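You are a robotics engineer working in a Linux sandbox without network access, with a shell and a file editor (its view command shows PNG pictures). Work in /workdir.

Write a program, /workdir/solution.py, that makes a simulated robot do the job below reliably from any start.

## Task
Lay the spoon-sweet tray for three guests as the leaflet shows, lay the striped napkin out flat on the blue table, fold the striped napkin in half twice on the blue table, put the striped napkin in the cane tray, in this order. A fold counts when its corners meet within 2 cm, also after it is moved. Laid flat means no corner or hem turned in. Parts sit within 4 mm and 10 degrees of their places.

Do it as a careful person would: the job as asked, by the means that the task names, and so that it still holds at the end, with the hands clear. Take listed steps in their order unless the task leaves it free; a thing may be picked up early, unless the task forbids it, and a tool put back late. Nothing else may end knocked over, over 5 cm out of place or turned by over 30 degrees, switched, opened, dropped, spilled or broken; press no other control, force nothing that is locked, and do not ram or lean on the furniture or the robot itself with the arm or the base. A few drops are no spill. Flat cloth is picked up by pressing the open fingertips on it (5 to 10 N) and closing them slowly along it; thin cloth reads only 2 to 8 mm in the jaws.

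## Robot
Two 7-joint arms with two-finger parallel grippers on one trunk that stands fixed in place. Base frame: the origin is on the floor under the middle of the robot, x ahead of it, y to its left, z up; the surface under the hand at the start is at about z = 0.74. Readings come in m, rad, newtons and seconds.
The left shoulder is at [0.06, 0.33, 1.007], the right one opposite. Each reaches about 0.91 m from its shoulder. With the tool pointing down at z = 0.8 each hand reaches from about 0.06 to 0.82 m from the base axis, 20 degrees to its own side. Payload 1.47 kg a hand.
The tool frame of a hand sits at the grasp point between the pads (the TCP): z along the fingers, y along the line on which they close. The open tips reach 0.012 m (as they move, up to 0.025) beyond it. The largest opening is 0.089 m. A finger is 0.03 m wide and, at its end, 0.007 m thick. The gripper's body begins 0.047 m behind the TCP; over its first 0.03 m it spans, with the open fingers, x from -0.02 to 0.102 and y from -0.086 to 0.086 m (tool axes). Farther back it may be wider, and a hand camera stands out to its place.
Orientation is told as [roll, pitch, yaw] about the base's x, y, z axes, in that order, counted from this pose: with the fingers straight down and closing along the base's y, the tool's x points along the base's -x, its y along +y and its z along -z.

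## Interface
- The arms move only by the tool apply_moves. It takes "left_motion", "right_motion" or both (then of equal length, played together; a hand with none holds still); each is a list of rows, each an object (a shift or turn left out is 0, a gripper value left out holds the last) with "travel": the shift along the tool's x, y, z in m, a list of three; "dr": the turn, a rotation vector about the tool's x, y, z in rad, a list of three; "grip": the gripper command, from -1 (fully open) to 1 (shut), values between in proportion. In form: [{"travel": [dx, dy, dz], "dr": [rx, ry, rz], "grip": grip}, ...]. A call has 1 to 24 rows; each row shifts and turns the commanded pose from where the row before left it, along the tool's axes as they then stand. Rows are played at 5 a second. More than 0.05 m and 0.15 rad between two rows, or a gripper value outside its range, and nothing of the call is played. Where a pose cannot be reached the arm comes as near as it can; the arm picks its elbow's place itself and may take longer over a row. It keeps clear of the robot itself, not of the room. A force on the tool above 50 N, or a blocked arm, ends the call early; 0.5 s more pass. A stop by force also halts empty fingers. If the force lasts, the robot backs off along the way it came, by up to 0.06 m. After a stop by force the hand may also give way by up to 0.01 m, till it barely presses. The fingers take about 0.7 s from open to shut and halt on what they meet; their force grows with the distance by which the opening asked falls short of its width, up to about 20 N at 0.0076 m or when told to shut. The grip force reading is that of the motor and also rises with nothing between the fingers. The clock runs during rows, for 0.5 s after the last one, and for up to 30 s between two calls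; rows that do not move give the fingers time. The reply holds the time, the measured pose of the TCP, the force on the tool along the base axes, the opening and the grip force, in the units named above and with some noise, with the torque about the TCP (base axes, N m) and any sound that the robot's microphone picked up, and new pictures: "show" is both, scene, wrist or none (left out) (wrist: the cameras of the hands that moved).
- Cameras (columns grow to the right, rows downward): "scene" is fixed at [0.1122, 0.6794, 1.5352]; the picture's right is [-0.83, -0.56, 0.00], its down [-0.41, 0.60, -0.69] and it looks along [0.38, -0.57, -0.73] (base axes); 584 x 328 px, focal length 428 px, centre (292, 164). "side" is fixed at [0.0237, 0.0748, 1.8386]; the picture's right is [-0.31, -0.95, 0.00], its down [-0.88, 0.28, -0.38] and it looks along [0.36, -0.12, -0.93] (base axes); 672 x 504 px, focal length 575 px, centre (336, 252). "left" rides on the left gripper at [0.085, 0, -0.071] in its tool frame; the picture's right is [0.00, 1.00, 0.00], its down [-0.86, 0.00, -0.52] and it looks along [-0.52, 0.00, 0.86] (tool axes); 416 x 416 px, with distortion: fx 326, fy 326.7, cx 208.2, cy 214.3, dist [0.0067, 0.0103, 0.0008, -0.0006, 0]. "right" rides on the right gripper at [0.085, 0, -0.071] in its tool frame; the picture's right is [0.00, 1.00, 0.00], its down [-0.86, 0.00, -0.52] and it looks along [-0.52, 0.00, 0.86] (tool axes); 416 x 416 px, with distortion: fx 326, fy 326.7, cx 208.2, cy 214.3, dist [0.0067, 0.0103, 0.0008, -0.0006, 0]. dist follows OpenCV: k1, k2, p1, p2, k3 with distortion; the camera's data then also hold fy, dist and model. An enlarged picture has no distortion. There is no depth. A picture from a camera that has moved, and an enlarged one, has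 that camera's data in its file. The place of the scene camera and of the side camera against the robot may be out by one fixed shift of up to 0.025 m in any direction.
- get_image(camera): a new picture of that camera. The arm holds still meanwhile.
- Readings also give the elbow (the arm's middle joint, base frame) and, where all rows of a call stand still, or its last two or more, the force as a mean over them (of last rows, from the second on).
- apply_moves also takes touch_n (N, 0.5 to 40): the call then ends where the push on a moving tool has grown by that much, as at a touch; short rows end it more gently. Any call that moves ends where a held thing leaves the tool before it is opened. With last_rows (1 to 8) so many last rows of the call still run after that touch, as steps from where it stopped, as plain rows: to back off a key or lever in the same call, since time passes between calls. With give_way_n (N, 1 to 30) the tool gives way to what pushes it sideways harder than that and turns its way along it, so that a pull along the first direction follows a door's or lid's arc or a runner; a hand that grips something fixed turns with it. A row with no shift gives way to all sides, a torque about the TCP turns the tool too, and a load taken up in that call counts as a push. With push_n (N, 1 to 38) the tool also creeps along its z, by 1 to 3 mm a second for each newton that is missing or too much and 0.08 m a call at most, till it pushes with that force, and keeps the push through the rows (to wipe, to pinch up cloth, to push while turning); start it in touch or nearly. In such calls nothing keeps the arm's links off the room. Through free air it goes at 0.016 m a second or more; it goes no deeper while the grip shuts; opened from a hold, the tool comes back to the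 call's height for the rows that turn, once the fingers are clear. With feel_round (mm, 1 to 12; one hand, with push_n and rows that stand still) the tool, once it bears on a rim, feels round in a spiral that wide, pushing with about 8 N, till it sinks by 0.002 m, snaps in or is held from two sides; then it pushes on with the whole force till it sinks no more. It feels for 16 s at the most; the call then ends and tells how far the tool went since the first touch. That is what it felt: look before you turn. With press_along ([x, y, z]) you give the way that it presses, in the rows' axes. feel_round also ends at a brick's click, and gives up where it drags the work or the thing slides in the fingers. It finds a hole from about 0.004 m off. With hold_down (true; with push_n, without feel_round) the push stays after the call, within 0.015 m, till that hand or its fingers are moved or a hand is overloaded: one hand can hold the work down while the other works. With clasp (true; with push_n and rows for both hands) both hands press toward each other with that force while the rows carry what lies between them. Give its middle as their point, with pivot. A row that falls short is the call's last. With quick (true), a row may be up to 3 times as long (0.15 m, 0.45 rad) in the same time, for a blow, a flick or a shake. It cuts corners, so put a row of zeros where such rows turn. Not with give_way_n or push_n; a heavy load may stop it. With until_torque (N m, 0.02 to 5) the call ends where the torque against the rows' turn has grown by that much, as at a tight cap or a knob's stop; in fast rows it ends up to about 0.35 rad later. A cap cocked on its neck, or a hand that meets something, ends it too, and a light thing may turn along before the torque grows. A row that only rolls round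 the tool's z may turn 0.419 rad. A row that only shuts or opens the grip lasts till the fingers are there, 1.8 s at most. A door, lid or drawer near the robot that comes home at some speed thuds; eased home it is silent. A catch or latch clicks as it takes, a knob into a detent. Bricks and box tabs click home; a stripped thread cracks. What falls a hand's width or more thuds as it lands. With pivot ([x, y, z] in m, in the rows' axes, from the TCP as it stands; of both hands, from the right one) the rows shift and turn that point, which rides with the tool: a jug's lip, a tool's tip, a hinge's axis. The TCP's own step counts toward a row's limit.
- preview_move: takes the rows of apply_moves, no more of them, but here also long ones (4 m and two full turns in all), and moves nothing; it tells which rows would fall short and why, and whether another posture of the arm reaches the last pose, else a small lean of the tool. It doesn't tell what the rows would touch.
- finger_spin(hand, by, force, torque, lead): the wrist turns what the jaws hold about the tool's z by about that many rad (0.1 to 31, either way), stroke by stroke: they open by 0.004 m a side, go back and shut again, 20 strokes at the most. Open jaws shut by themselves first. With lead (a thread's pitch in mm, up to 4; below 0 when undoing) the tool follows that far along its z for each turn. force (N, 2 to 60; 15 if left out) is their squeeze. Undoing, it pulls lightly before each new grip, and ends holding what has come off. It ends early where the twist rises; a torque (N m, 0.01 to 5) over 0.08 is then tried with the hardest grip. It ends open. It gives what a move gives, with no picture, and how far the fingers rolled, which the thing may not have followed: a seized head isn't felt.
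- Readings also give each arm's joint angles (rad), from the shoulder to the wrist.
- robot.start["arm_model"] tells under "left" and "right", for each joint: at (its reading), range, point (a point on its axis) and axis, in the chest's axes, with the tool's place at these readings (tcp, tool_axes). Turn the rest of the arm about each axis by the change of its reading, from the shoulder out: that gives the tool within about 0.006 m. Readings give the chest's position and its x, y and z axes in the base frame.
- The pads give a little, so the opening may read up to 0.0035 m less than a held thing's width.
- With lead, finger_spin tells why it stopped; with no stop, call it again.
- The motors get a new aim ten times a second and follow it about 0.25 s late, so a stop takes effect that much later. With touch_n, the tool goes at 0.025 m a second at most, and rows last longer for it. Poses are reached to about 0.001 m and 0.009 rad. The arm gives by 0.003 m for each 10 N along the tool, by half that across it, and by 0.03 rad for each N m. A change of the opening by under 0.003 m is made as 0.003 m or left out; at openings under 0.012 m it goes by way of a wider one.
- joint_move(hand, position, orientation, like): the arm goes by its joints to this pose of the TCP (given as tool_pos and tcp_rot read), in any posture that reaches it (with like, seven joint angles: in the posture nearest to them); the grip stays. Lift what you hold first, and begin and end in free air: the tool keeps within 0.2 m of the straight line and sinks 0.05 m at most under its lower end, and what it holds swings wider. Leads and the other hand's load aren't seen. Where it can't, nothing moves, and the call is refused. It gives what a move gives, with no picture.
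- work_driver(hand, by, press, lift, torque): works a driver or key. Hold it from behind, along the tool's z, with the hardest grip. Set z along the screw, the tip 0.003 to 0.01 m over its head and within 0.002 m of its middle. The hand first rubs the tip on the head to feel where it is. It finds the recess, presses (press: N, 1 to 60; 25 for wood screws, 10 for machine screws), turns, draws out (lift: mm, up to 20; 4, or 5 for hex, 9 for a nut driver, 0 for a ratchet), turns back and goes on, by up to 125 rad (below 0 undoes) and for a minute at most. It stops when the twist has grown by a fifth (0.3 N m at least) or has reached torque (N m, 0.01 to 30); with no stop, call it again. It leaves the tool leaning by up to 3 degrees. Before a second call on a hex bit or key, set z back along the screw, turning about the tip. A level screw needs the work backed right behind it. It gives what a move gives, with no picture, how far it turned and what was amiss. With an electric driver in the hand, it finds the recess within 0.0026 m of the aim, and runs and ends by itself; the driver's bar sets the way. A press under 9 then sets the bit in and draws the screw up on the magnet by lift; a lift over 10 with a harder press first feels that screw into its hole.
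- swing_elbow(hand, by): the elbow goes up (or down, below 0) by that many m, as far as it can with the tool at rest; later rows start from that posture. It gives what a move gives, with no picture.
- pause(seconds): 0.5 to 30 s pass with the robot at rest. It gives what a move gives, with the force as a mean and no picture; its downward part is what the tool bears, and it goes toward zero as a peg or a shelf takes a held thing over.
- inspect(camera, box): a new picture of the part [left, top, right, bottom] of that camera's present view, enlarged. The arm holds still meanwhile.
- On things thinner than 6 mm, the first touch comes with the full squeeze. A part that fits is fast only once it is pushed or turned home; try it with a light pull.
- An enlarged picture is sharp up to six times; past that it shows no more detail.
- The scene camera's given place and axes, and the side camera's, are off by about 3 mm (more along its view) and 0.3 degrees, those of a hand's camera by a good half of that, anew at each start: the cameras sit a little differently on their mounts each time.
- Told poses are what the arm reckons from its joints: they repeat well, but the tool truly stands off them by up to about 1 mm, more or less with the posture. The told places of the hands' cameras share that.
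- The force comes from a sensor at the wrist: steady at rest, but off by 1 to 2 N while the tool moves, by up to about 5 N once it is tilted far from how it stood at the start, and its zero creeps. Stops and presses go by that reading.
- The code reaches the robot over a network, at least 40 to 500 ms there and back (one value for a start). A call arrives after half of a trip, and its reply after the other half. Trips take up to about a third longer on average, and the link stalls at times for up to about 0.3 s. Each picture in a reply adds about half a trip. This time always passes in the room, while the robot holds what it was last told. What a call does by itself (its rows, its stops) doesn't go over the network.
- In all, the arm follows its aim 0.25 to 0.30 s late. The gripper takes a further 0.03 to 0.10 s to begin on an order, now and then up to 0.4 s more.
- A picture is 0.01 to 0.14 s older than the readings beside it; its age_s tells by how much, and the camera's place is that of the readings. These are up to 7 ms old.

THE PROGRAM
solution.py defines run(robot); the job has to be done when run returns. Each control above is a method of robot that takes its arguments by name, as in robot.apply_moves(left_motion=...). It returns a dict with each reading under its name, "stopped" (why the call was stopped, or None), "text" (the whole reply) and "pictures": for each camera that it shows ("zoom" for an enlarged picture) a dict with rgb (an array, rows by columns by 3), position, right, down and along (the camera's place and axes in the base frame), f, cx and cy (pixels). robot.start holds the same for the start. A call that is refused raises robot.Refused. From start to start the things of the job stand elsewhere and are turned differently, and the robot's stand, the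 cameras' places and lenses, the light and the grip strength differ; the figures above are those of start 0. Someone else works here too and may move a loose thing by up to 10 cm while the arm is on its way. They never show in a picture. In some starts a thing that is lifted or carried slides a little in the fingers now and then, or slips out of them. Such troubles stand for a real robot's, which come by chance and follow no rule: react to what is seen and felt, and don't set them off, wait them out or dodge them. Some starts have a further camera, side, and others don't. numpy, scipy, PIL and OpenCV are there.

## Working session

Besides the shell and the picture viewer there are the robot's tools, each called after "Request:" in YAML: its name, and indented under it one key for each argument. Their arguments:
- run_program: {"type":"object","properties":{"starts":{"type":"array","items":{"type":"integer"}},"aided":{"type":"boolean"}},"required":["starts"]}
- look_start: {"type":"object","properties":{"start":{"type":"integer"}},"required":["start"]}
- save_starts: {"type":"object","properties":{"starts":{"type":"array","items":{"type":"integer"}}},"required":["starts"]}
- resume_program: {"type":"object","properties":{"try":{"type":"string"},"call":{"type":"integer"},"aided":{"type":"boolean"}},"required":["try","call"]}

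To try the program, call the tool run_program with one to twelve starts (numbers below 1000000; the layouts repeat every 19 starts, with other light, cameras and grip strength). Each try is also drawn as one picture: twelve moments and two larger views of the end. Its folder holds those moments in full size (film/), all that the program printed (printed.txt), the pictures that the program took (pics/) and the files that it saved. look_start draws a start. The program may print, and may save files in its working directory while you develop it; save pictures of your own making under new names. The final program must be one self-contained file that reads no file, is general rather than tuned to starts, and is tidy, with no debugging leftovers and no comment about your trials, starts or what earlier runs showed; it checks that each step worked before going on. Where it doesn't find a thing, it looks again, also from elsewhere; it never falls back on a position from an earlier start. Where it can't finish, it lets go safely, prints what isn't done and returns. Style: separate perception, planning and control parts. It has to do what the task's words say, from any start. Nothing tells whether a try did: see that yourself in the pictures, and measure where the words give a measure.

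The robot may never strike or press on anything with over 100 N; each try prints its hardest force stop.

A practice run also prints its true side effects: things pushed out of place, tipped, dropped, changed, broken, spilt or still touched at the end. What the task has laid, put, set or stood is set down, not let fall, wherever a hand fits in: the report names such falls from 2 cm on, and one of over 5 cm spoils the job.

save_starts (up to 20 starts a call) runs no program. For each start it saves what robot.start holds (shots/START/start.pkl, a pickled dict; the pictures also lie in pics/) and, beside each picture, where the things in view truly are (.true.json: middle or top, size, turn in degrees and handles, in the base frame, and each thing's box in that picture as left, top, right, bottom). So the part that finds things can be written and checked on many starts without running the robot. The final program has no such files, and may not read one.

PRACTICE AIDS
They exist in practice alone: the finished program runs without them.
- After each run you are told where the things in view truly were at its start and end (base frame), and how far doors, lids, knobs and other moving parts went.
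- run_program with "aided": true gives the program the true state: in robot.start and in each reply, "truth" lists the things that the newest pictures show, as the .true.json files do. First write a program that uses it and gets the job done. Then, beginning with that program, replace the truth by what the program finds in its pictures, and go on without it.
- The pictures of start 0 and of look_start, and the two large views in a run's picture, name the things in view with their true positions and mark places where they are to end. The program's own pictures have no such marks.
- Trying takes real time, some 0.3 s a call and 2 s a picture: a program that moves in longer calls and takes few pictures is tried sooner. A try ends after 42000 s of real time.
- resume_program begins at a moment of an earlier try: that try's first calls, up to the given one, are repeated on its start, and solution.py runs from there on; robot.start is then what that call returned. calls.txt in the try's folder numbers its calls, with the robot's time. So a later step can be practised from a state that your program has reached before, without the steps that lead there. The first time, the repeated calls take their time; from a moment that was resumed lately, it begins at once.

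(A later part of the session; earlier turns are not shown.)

```bash
cd /workdir/dev; mkdir -p old/v46; cp *.py old/v46/ 2>/dev/null; wc -l p*.py; cat p6_napkin.py
```

```text
   168 p1_geometry.py
   525 p2_perception.py
   175 p2b_napkin.py
   182 p3_planning.py
   539 p3b_napkin.py
   229 p4_control.py
   355 p5_tray.py
   442 p6_napkin.py
    13 p9_run.py
     7 pk.py
  2635 total


OPT = dict(rounds=110, again=False)


class NapkinFolder:
    """Spreads the napkin, folds it twice and lays it in the cane tray."""

    def __init__(self, bench):
        self.bench, self.arms, self.scene = bench, bench.arms, bench.scene
        self.site = self.pivot = self.basket_home = self.doubted = None
        self.shunned, self.wiped, self.spines = [], [], []
        self.last_share, self.may_turn, self.flipped = None, True, False
        self.stalls = self.nearly_flat = self.vain_wipes = self.refolds = 0

    def tidy_away(self):
        self.make_room()
        try:
            self.fold_and_stow()
        finally:
            persist("the cane tray is not back in its place", self.slide_basket, self.basket_home)

    def fold_and_stow(self):
        """Goes on from each shape that looks right, and back to spreading from any other."""
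        for _ in range(OPT['rounds']):
            cloth, folds = self.view(), len(self.spines)
            try:
                if not cloth.lies_folded(folds, 0.002 * (folds == 0 and self.nearly_flat > 12)):
                    self.give_up_folds(cloth)
                    self.flatten(cloth)
                elif folds == 1 and abs(np.cos(self.spines[0])) > 0.4:
                    self.turn(cloth, wrap(np.pi - self.raised_end(cloth)), folding_place(self.site))
                elif folds < 2:
                    self.fold(cloth, folds)
                elif OPT['again']:
                    self.nearly_flat = 0
                    self.stow(cloth)
                    note('ALL DONE')
                    self.fetch(stripes_in(self.find_basket(), self.scene))
                else:
                    return self.stow(cloth)
            except Setback as setback:
                note('SETBACK', setback)
                continue
        raise Trouble("the napkin is not " + ("laid flat and folded", "folded twice", "in the cane tray")[len(self.spines)])

    def give_up_folds(self, cloth):
        """Leaves a napkin that is folded amiss to be spread again by its open corners."""
        if self.spines:
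            self.shunned = [corner for spine in self.spines for corner in cloth.corners_toward(spine)]
            self.spines, self.stalls, self.may_turn = [], 0, True

    def make_room(self):
        """Chooses where the napkin is to lie, and slides the cane tray away from there for the time being."""
        bench, scene = self.bench, self.scene
        bench.take_turn("right")
        bench.calibrate("right", scene.basket)
        others = [solid for solid in scene.solids() if solid is not scene.basket]
        self.site, self.basket_home = plan_site(scene.table, others), scene.basket.xy.copy()
        note('SITE', self.site.xy, self.site.yaw)
        self.pivot = plan_pivot(self.site, others)
        aside = scene.basket.xy + plan_shift(scene.basket, self.site, self.pivot, scene.table, others)
        persist("the cane tray is in the napkin's way", self.slide_basket, aside)

    def find_basket(self):
        bench, scene = self.bench, self.scene
        bench.take_turn("right")
        bench.travel("right", overview_pose("right", scene.basket.xy, 0.33), MAX_OPENING)
        view = bench.look("right")
        if not scene.refresh(view, scene.basket):
            bench.survey()
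            raise Setback("the cane tray is not where it was")
        return view

    def slide_basket(self, goal):
        arms, bench = self.arms, self.bench
        for _ in range(3):
            stripes, basket = stripes_in(self.find_basket(), self.scene), self.scene.basket
            shift = goal - basket.xy
            if np.linalg.norm(shift) < 0.012:
                return
            grasp = rim_grasp(basket, shift, [solid for solid in self.scene.solids() if solid is not basket], stripes)
            bench.travel("right", grasp.at_height(0.08), 0.022)
            arms.go("right", grasp.at_height(0.055))
            if arms.go("right", grasp, touch_n=5) == "done":
                arms.set_opening(["right"], 0.0, rows=4)
                note('RIM', arms.opening("right"), shift)
                if arms.opening("right") > 0.003:
                    arms.go("right", arms.pose("right").moved(shift), speed=0.1)
                    basket.xy = basket.xy + arms.pose("right").xy - grasp.xy
                arms.set_opening(["right"], 0.016)
            arms.go("right", arms.pose("right").at_height(0.09))
        raise Setback("it does not follow the hand")

    def view(self):
        """Looks down on the napkin, from other places again until all of it is in the picture."""
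        bench, scene = self.bench, self.scene
        for turn in (0.0, 0.0, 0.7, -0.7, 0.0):
            bench.take_turn("right")
            bench.travel("right", overview_pose("right", scene.napkin, 0.46, turn), MAX_OPENING)
            self.arms.unwind("right")
            cloth = Cloth([bench.look("right")], Grid.around(scene.napkin, 0.3, 0.001), scene)
            if cloth.found:
                scene.napkin = cloth.centre
            else:
                bench.survey()
            if cloth.whole:
                note('CLOTH', cloth, self.arms.robot.n)
                return cloth
        raise Trouble("the napkin is not to be seen in full")

    def touch_down(self, hand):
        """Lowers the fingertips until they touch close over the table."""
        for _ in range(3):
            self.arms.go(hand, self.arms.pose(hand).at_height(0.015), speed=0.02, touch_n=2)
            if self.arms.pose(hand).height < TIP_LENGTH + 0.007:
                break

    def work_jaws(self, shifts, opening, push, rows):
        """Opens or shuts jaws that press on the table, while the hands shift over it."""
        arms = self.arms
        for hand in shifts:
            self.touch_down(hand)
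        ramps = {hand: np.linspace(grip_command(arms.opening(hand)), grip_command(opening), rows + 1)[1:] for hand in shifts}
        steps = {hand: [*(shift @ arms.pose(hand).R[:2, :2] / rows).tolist(), 0.0] for hand, shift in shifts.items()}
        arms.play({hand: [STILL] * int(push / 5 + 1) + [{"grip": float(grip), "travel": steps[hand]} for grip in ramp]
                   for hand, ramp in ramps.items()}, push_n=push)

    def come_over(self, cloth, poses, opening):
        """Brings the hands close over poses on the cloth, if it still lies as it was seen."""
        hands = sorted(poses, reverse=True)
        for hand in hands:
            self.bench.travel(hand, poses[hand].at_height(0.13 if reach_margin(hand, poses[hand]) > 0.02 else 0.075), opening)
        if cloth and not cloth.same_as(self.doubted) and not cloth.agrees_with(self.bench.look(hands[0]), self.scene):
            self.doubted = cloth
            raise Setback("it was moved")
        self.doubted = None
        self.arms.follow({hand: [poses[hand].at_height(0.042)] for hand in hands}, speed=0.12)

    def pinch_up(self, cloth, carry, thickness=0.0006):
        """Pinches the cloth where a carry begins."""
        arms, hands, style = self.arms, list(carry.pinches), next(iter(carry.pinches.values())).style
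        self.come_over(cloth, {hand: carry.start_pose(hand) for hand in hands}, style.opening)
        self.work_jaws({hand: pinch.shift for hand, pinch in carry.pinches.items()}, 0.0, style.push, round(style.opening / 0.005))
        if arms.readings["stopped"]:
            arms.set_opening(hands, 0.0, rows=3, push_n=style.push)
        note('PINCH', *['%s%.1f' % (hand[0], 1000 * arms.opening(hand)) for hand in hands], carry.margin, style)
        if min(arms.opening(hand) for hand in hands) < thickness:
            self.undo_pinches(carry)
            raise Setback("the jaws missed it")

    def undo_pinches(self, carry, wider=0.0):
        """Opens the jaws on the table, so that the cloth between the fingers lies flat again."""
        opening = next(iter(carry.pinches.values())).style.opening
        shifts = {hand: pinch.shift_to_open(hand, self.arms.pose(hand), wider) for hand, pinch in carry.pinches.items()}
        self.work_jaws(shifts, opening + wider, 3, 7)
        self.rise(shifts)

    def rise(self, hands):
        self.arms.follow({hand: [self.arms.pose(hand).moved(up=0.07)] for hand in hands}, speed=0.15)

    def trace(self, carry, lines, speed=0.15):
        """Takes the hands along lines, also on from where a call ended early."""
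        ways = carry.poses(lines)
        lead = next(iter(ways))
        while ways[lead]:
            outcome = self.arms.follow(ways, speed)
            if outcome in ("done", "blocked"):
                break
            note('TRACE', outcome)
            nearest = np.argmin([dist(pose.p, self.arms.pose(lead).p) for pose in ways[lead]])
            ways = {hand: way[max(nearest, 1):] for hand, way in ways.items()}

    def stretch(self, carry):
        """Draws the hands apart until the hem between them is taut, and gives the span at which it just is not."""
        arms = self.arms
        arms.follow(carry.poses(carry.down[:1]), speed=0.012, touch_n=2)
        tips = [arms.pose(hand).p + TIP_LENGTH * arms.pose(hand).R[:, 2] for hand in HANDS]
        taut = (arms.force("right") - arms.force("left")) @ unit(tips[0] - tips[1]) / 2
        note('SPAN', carry.up[-1].span, dist(*tips), taut)
        return dist(*tips) - 0.003 - 0.001 * np.clip(taut, 0, 10)

    def flatten(self, cloth):
        """Wipes over a flaw in a napkin that is nearly flat, for as long as that helps. A flaw that outlasts
        wiping and spreading is tucked under, so the napkin is turned over. Any other napkin is spread."""
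        flaw, solids = cloth.flaw(), self.scene.solids()
        if cloth.share > 0.94 and cloth.has_size(0, slack=0.012) and DEEPEST_FLAWS[0] <= flaw.depth < 0.04:
            self.nearly_flat += 1
            wipe = plan_wipe(flaw, solids)
            if wipe.margin > 0 and all(dist(flaw.xy, old.xy) > 0.04 or flaw.depth < old.depth - 0.0025 for old in self.wiped):
                return self.wipe(cloth, flaw, wipe)
            self.vain_wipes += 1
            flip = self.vain_wipes > (flaw.depth < 0.011) and plan_flip(cloth, flaw, self.site, solids)
            if flip and flip.margin > -0.002:
                return self.flip(cloth, flip)
        self.spread(cloth)

    def flip(self, cloth, carry):
        """Lays the napkin with its free hem upside down, for the next spreading to take it by that hem."""
        note('FLIP', carry.down[-1], carry.margin)
        self.pinch_up(cloth, carry)
        self.trace(carry, carry.up + carry.down)
        self.undo_pinches(carry)
        self.scene.napkin, self.shunned, self.wiped = self.site.xy, [carry.down[2].end(hand) for hand in HANDS], []
        self.last_share, self.vain_wipes, self.may_turn, self.flipped = 0.4, 0, False, True

    def wipe(self, cloth, flaw, wipe):
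        arms, hand = self.arms, wipe.hand
        note('WIPE', hand, flaw, wipe.margin)
        self.bench.take_turn(hand)
        self.come_over(cloth, {hand: wipe.poses[0]}, WIPE_OPENINGS[0])
        self.touch_down(hand)
        rows = [dict(row_between(a, b), grip=grip_command(opening))
                for a, b, opening in zip(wipe.poses, wipe.poses[1:], WIPE_OPENINGS[1:])]
        arms.play({hand: [STILL] * 4 + rows}, push_n=5)
        self.rise([hand])
        self.wiped.append(flaw)

    def slide(self, cloth, stops):
        """Presses on the napkin and takes it through stops, each a place and the turn up to there."""
        arms, (goal, turn) = self.arms, stops[-1]
        stroke = plan_sliding([(cloth.centre, 0.0), *stops], self.scene.table, self.scene.solids())
        note('TURN', stroke.hand, turn, stroke.margin)
        if stroke.margin < -0.005:
            return
        self.bench.take_turn(stroke.hand)
        self.come_over(cloth, {stroke.hand: stroke.poses[0]}, PRESS_OPENING)
        self.touch_down(stroke.hand)
        arms.play({stroke.hand: [STILL] * 3}, push_n=4)
        height = arms.pose(stroke.hand).height
        arms.go(stroke.hand, *(pose.at_height(height) for pose in stroke.poses[1:]), speed=0.08, push_n=4)
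        self.rise([stroke.hand])
        self.shunned = [goal + turn2(turn) @ (spot - cloth.centre) for spot in self.shunned]
        self.scene.napkin, self.spines = goal, [spine + turn for spine in self.spines]

    def turn(self, cloth, angle, goal):
        self.slide(cloth, [*turning_at(self.pivot, angle), (goal, angle)])

    def spread(self, cloth):
        """Lays the napkin out by two of its tips, or else by one. Where that brings no gain, the pinch is varied."""
        first = self.last_share is None
        self.shunned, self.wiped = self.shunned + [flaw.xy for flaw in self.wiped[-1:]], []
        self.stalls = 0 if first or cloth.share > min(self.last_share + 0.06, 0.85) else self.stalls + 1
        self.last_share = cloth.share
        style, carry = OTHER_STYLES[(self.stalls - 1) % len(OTHER_STYLES)] if self.stalls else PLAIN, None
        stuck, self.flipped = self.flipped or self.stalls > 0 or cloth.share > 0.85 and not cloth.has_size(0), False
        setting = stuck, style, self.site, self.scene.table, self.scene.solids()
        if not first and self.stalls % 4 != 3 and cloth.share > 0.32:
            carry, turn = choose_spreading(cloth, self.shunned, *setting)
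            turning = abs(turn) > 0.3 and (self.may_turn and cloth.share < 0.94 or not carry and cloth.share > 0.7)
            self.may_turn = not turning
            if turning:
                self.turn(cloth, turn, self.site.xy)
                cloth = self.view()
                carry, _ = choose_spreading(cloth, self.shunned, *setting)
        if carry:
            self.pinch_up(cloth, carry)
            self.shunned = [carry.down[-1].end(hand) for hand in HANDS]
            self.trace(carry, carry.up, 0.18)
            span = self.stretch(carry)
            self.trace(carry, [replace(line, span=span) for line in carry.down])
        else:
            tip = choose_tug(cloth, self.shunned, first)
            carry = plan_tug(cloth, tip, style, 0.3 if self.stalls > 1 or self.shunned else 0.0, self.site, self.scene.solids())
            note('TUG', tip, carry.down[0], carry.margin)
            self.pinch_up(cloth, carry)
            self.shunned = []
            self.trace(carry, carry.up + carry.down, 0.15)
        self.undo_pinches(carry, WIDER_TO_SPREAD)
        self.scene.napkin = self.site.xy

    def raised_end(self, cloth):
        """The way to that end of the napkin, folded once, whose corner stands higher. That end is to come on top,
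        because a raised corner that is drawn over the table on its face gets bent under."""
        corners, juts = cloth.corners_toward(self.spines[0] + np.pi), {}
        for corner, other in (corners, corners[::-1]):
            sight = bearing(corner - other)
            self.bench.travel("right", grazing_pose(corner, sight, self.scene.solids()), MAX_OPENING)
            juts[sight] = cloth.jut_in(self.bench.look("right"), self.scene, corner, sight) + 0.002 * np.sin(sight)
        note('JUTS', self.arms.robot.n, {round(k, 1): round(1000 * v) for k, v in juts.items()})
        return max(juts, key=juts.get)

    def fold(self, cloth, folds):
        carry = plan_fold(cloth, folds, self.site, self.scene.table, self.scene.solids())
        if carry.margin < -0.008:
            if folds:
                self.turn(cloth, wrap(np.pi / 2 - self.spines[0], np.pi), folding_place(self.site))
            else:
                self.turn(cloth, wrap(self.site.yaw - cloth.box().yaw, np.pi / 2), self.site.xy)
            raise Setback("it lay out of reach")
        note('FOLD', carry.up[0], carry.down[-1], carry.margin)
        (self.crease if folds else self.pinch_up)(cloth, carry)
        self.trace(carry, carry.up + carry.down, 0.12)
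        self.release(carry)

    def crease(self, cloth, carry):
        """A pinch on the table is sure of both layers only at the first fold's spine. So one hand lifts a ridge
        there, and the other one clamps that ridge at the open side."""
        arms = self.arms
        loose, bound = sorted(HANDS, key=lambda hand: carry.pinches[hand].xy @ heading(self.spines[0]))
        self.bench.take_turn(bound)
        self.pinch_up(cloth, replace(carry, pinches={bound: carry.pinches[bound]}), 0.0012)
        arms.go(bound, ridge_pose(carry, bound, bound, 0.0, 0.045), speed=0.05)
        if not self.clamp_ridge(carry, bound, loose) or arms.opening(bound) < 0.0012:
            arms.set_opening([loose], CLAMP_OPENING)
            self.rise([loose])
            arms.go(bound, carry.start_pose(bound).moved(up=0.006), speed=0.05)
            self.undo_pinches(replace(carry, pinches={bound: carry.pinches[bound]}), 0.03)
            self.give_up_folds(cloth)
            raise Setback("the jaws missed it")
        span = dist(*(pose.p + 0.012 * pose.R[:, 2] for pose in map(arms.pose, HANDS)))
        carry.up, carry.down = ([narrowed(line, bound, span) for line in lines] for lines in (carry.up, carry.down))

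    def clamp_ridge(self, carry, bound, loose):
        """Whether a hand gets all four layers of the ridge at its open side. Where the ridge is too low there,
        it is first drawn up halfway along."""
        arms = self.arms
        self.bench.travel(loose, ridge_pose(carry, bound, loose, CLAMPS[0][0], 0.1), CLAMP_OPENING)
        for share, height in CLAMPS:
            arms.go(loose, ridge_pose(carry, bound, loose, share, height), speed=0.08)
            note('SNAP ridge', arms.picture(loose) and arms.robot.n)
            arms.set_opening([loose], 0.0, rows=8)
            note('PINCH', *['%s%.1f' % (h[0], 1000 * arms.opening(h)) for h in (bound, loose)], carry.margin, FOLD_STYLES[1], 'CLAMP', loose, share)
            if FOUR_LAYERS[0] < arms.opening(loose) < FOUR_LAYERS[1]:
                if share > 0.5:
                    return True
                arms.go(loose, arms.pose(loose).moved(up=0.026), speed=0.04)
            arms.set_opening([loose], CLAMP_OPENING, rows=4)
        return False

    def release(self, carry):
        """Draws the leaning fingers off the spine of a fold."""
        arms = self.arms
        arms.set_opening(HANDS, 0.012 + max(map(arms.opening, HANDS)), rows=3)
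        arms.follow({hand: [pose.at(pose.p - 0.035 * pose.R[:, 2]), pose.at(pose.p - 0.05 * pose.R[:, 2] + 0.06 * UP)]
                     for hand, pose in zip(HANDS, map(arms.pose, HANDS))}, speed=0.1)
        arms.set_opening(HANDS, 0.04)
        self.spines = [spine + carry.down[-1].yaw - carry.up[0].yaw for spine in self.spines]
        self.spines.append(carry.down[-1].yaw)
        self.scene.napkin = carry.down[-1].middle - 0.05 * heading(self.spines[-1])
        self.shunned, self.wiped, self.last_share, self.vain_wipes = [], [], 1.0, 0

    def stow(self, cloth):
        try:
            self.scoop(self.push_out(cloth))
        except Setback:
            self.pull_back()
            raise
        self.lay_in_basket()
        stripes = stripes_in(self.find_basket(), self.scene)
        note('SNAP stowed', self.arms.robot.n, stripes and (stripes.kind.half, self.scene.basket.inward(stripes.xy)))
        if not lies_stowed(stripes, self.scene.basket):
            self.fetch(stripes)
            raise Setback("it does not lie folded in the cane tray")

    def push_out(self, cloth):
        """Slides the folded napkin until its open corner juts out, and gives the point of the table's edge under that."""
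        table, stops = self.scene.table, way_out(self.scene.table)
        ahead, edge = heading(SCOOP_YAW), scooping_place(table)
        for _ in range(4):
            diagonal = cloth.diagonal(self.spines[0] + wrap(self.spines[1] - self.spines[0]) / 2)
            box, turn = cloth.box(), wrap(SCOOP_YAW - diagonal)
            corner = box.xy - np.hypot(*box.kind.half) * heading(diagonal)
            if dist(box.xy, stops[-1]) > 0.2:
                self.slide(cloth, [*((xy, min(turn, 0.0)) for xy in stops[:-1] if xy[1] < box.xy[1]), (stops[-1], turn)])
            else:
                seen = edge - (edge_error(cloth.view, table, edge), 0.0)
                overhang = (seen[0] - corner[0]) / ahead[0]
                note('OVERHANG', overhang, seen, corner, turn)
                if abs(overhang - OVERHANG) < 0.006 and abs(turn) < 0.2 and dist(corner + overhang * ahead, edge) < 0.025:
                    return corner + overhang * ahead
                self.slide(cloth, [(seen + (np.hypot(*box.kind.half) - OVERHANG) * ahead + cloth.centre - box.xy, turn)])
            cloth = self.view()
            if not SHORTEST_SIDES[2, 0] / 2 < min(cloth.box().kind.half) <= max(cloth.box().kind.half) < LONGEST_SIDES[2, 1] / 2:
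                break
        raise Setback("it does not lie ready at the table's edge")

    def pull_back(self):
        """Slides the napkin from the table's edge back to where it was folded."""
        cloth, stops = self.view(), way_out(self.scene.table)
        if cloth.centre[1] < stops[0][1] - 0.05:
            self.slide(cloth, [(xy, 0.0) for xy in (*(stop for stop in stops[1::-1] if stop[1] > cloth.centre[1]), folding_place(self.site))])

    def scoop(self, edge):
        """Takes the four layers by their faces at the open corner, so that the corners stay together."""
        arms = self.arms
        for bite in BITES:
            way = plan_scoop(edge, bite)
            poses = [scoop_pose(point, SCOOP_YAW, SCOOP_LEAN, SCOOP_OPENING) for point in way]
            if bite == BITES[0]:
                self.bench.travel("right", poses[0], SCOOP_OPENING)
                arms.go("right", *poses[1:3], speed=0.08)
            else:
                self.work_upper_finger(SCOOP_OPENING, 6)
            arms.go("right", *poses[3:], speed=0.03)
            self.work_upper_finger(0.0, 9)
            note('SCOOP %.1f' % (1000 * arms.opening("right")), bite)
            arms.rest()
            note('SETTLED %.1f' % (1000 * arms.opening("right")))
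        if not self.refolds:
            self.refolds += 1
            self.let_go_of_corner()
            self.give_up_folds(self.view())
            raise Setback("its corners do not meet")
        if arms.opening("right") < 0.0015:
            self.let_go_of_corner()
            raise Setback("the jaws missed its corner")
        arms.go("right", *plan_hoisting(way[-1], HANGING_DIAGONAL), speed=0.1)

    def work_upper_finger(self, opening, rows):
        """Opens or shuts the right hand's leaning jaws with the lower fingertip staying where it is."""
        arms = self.arms
        openings = np.linspace(arms.opening("right"), opening, rows + 1)
        tips = np.array([(0.0, width / 2, tip_length(width)) for width in openings])
        arms.play({"right": [{"travel": (before - after).tolist(), "grip": grip_command(width)}
                             for before, after, width in zip(tips, tips[1:], openings[1:])] + [STILL] * 2})

    def let_go_of_corner(self):
        self.work_upper_finger(0.018, 3)
        pose = self.arms.pose("right")
        self.arms.go("right", *(pose.moved(-back * unit(pose.lean), up) for back, up in ((0.022, 0.012), (0.05, 0.03), (0.06, 0.08))), speed=0.06)

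    def lay_in_basket(self):
        arms, scene = self.arms, self.scene
        yaw = bearing(scene.basket.xy - SHOULDER["right"][:2]) + 1.3
        arms.go("right", viewing_pose(lifted(scene.basket.xy, 0), 0.38, yaw, CAMERA_PITCH), speed=0.12)
        pose = arms.pose("right")
        hanging = Thing(Kind("napkin", (0.1, 0.025), 0.0, HANGING_DIAGONAL + 0.03), pose.xy, pose.yaw, pose.height - HANGING_DIAGONAL - 0.03)
        scene.refresh(self.bench.look("right"), scene.basket, [hanging], least_shift=0.004)
        stroke = plan_stowing(HANGING_DIAGONAL, scene.basket, [solid for solid in scene.solids() if solid is not scene.basket])
        note('STOW', stroke.poses[-1], stroke.margin)
        arms.go("right", stroke.poses[0].at_height(max(stroke.poses[0].height, pose.height)), *stroke.poses, speed=0.1)
        self.let_go_of_corner()

    def fetch(self, stripes):
        """Takes the napkin back to its site, if it lies on the cane tray."""
        self.spines = []
        if stripes:
            carry = plan_fetching(stripes, self.scene.basket, self.site, self.scene.solids())
            self.pinch_up(None, carry)
            self.trace(carry, carry.up + carry.down)
            self.undo_pinches(carry)
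```

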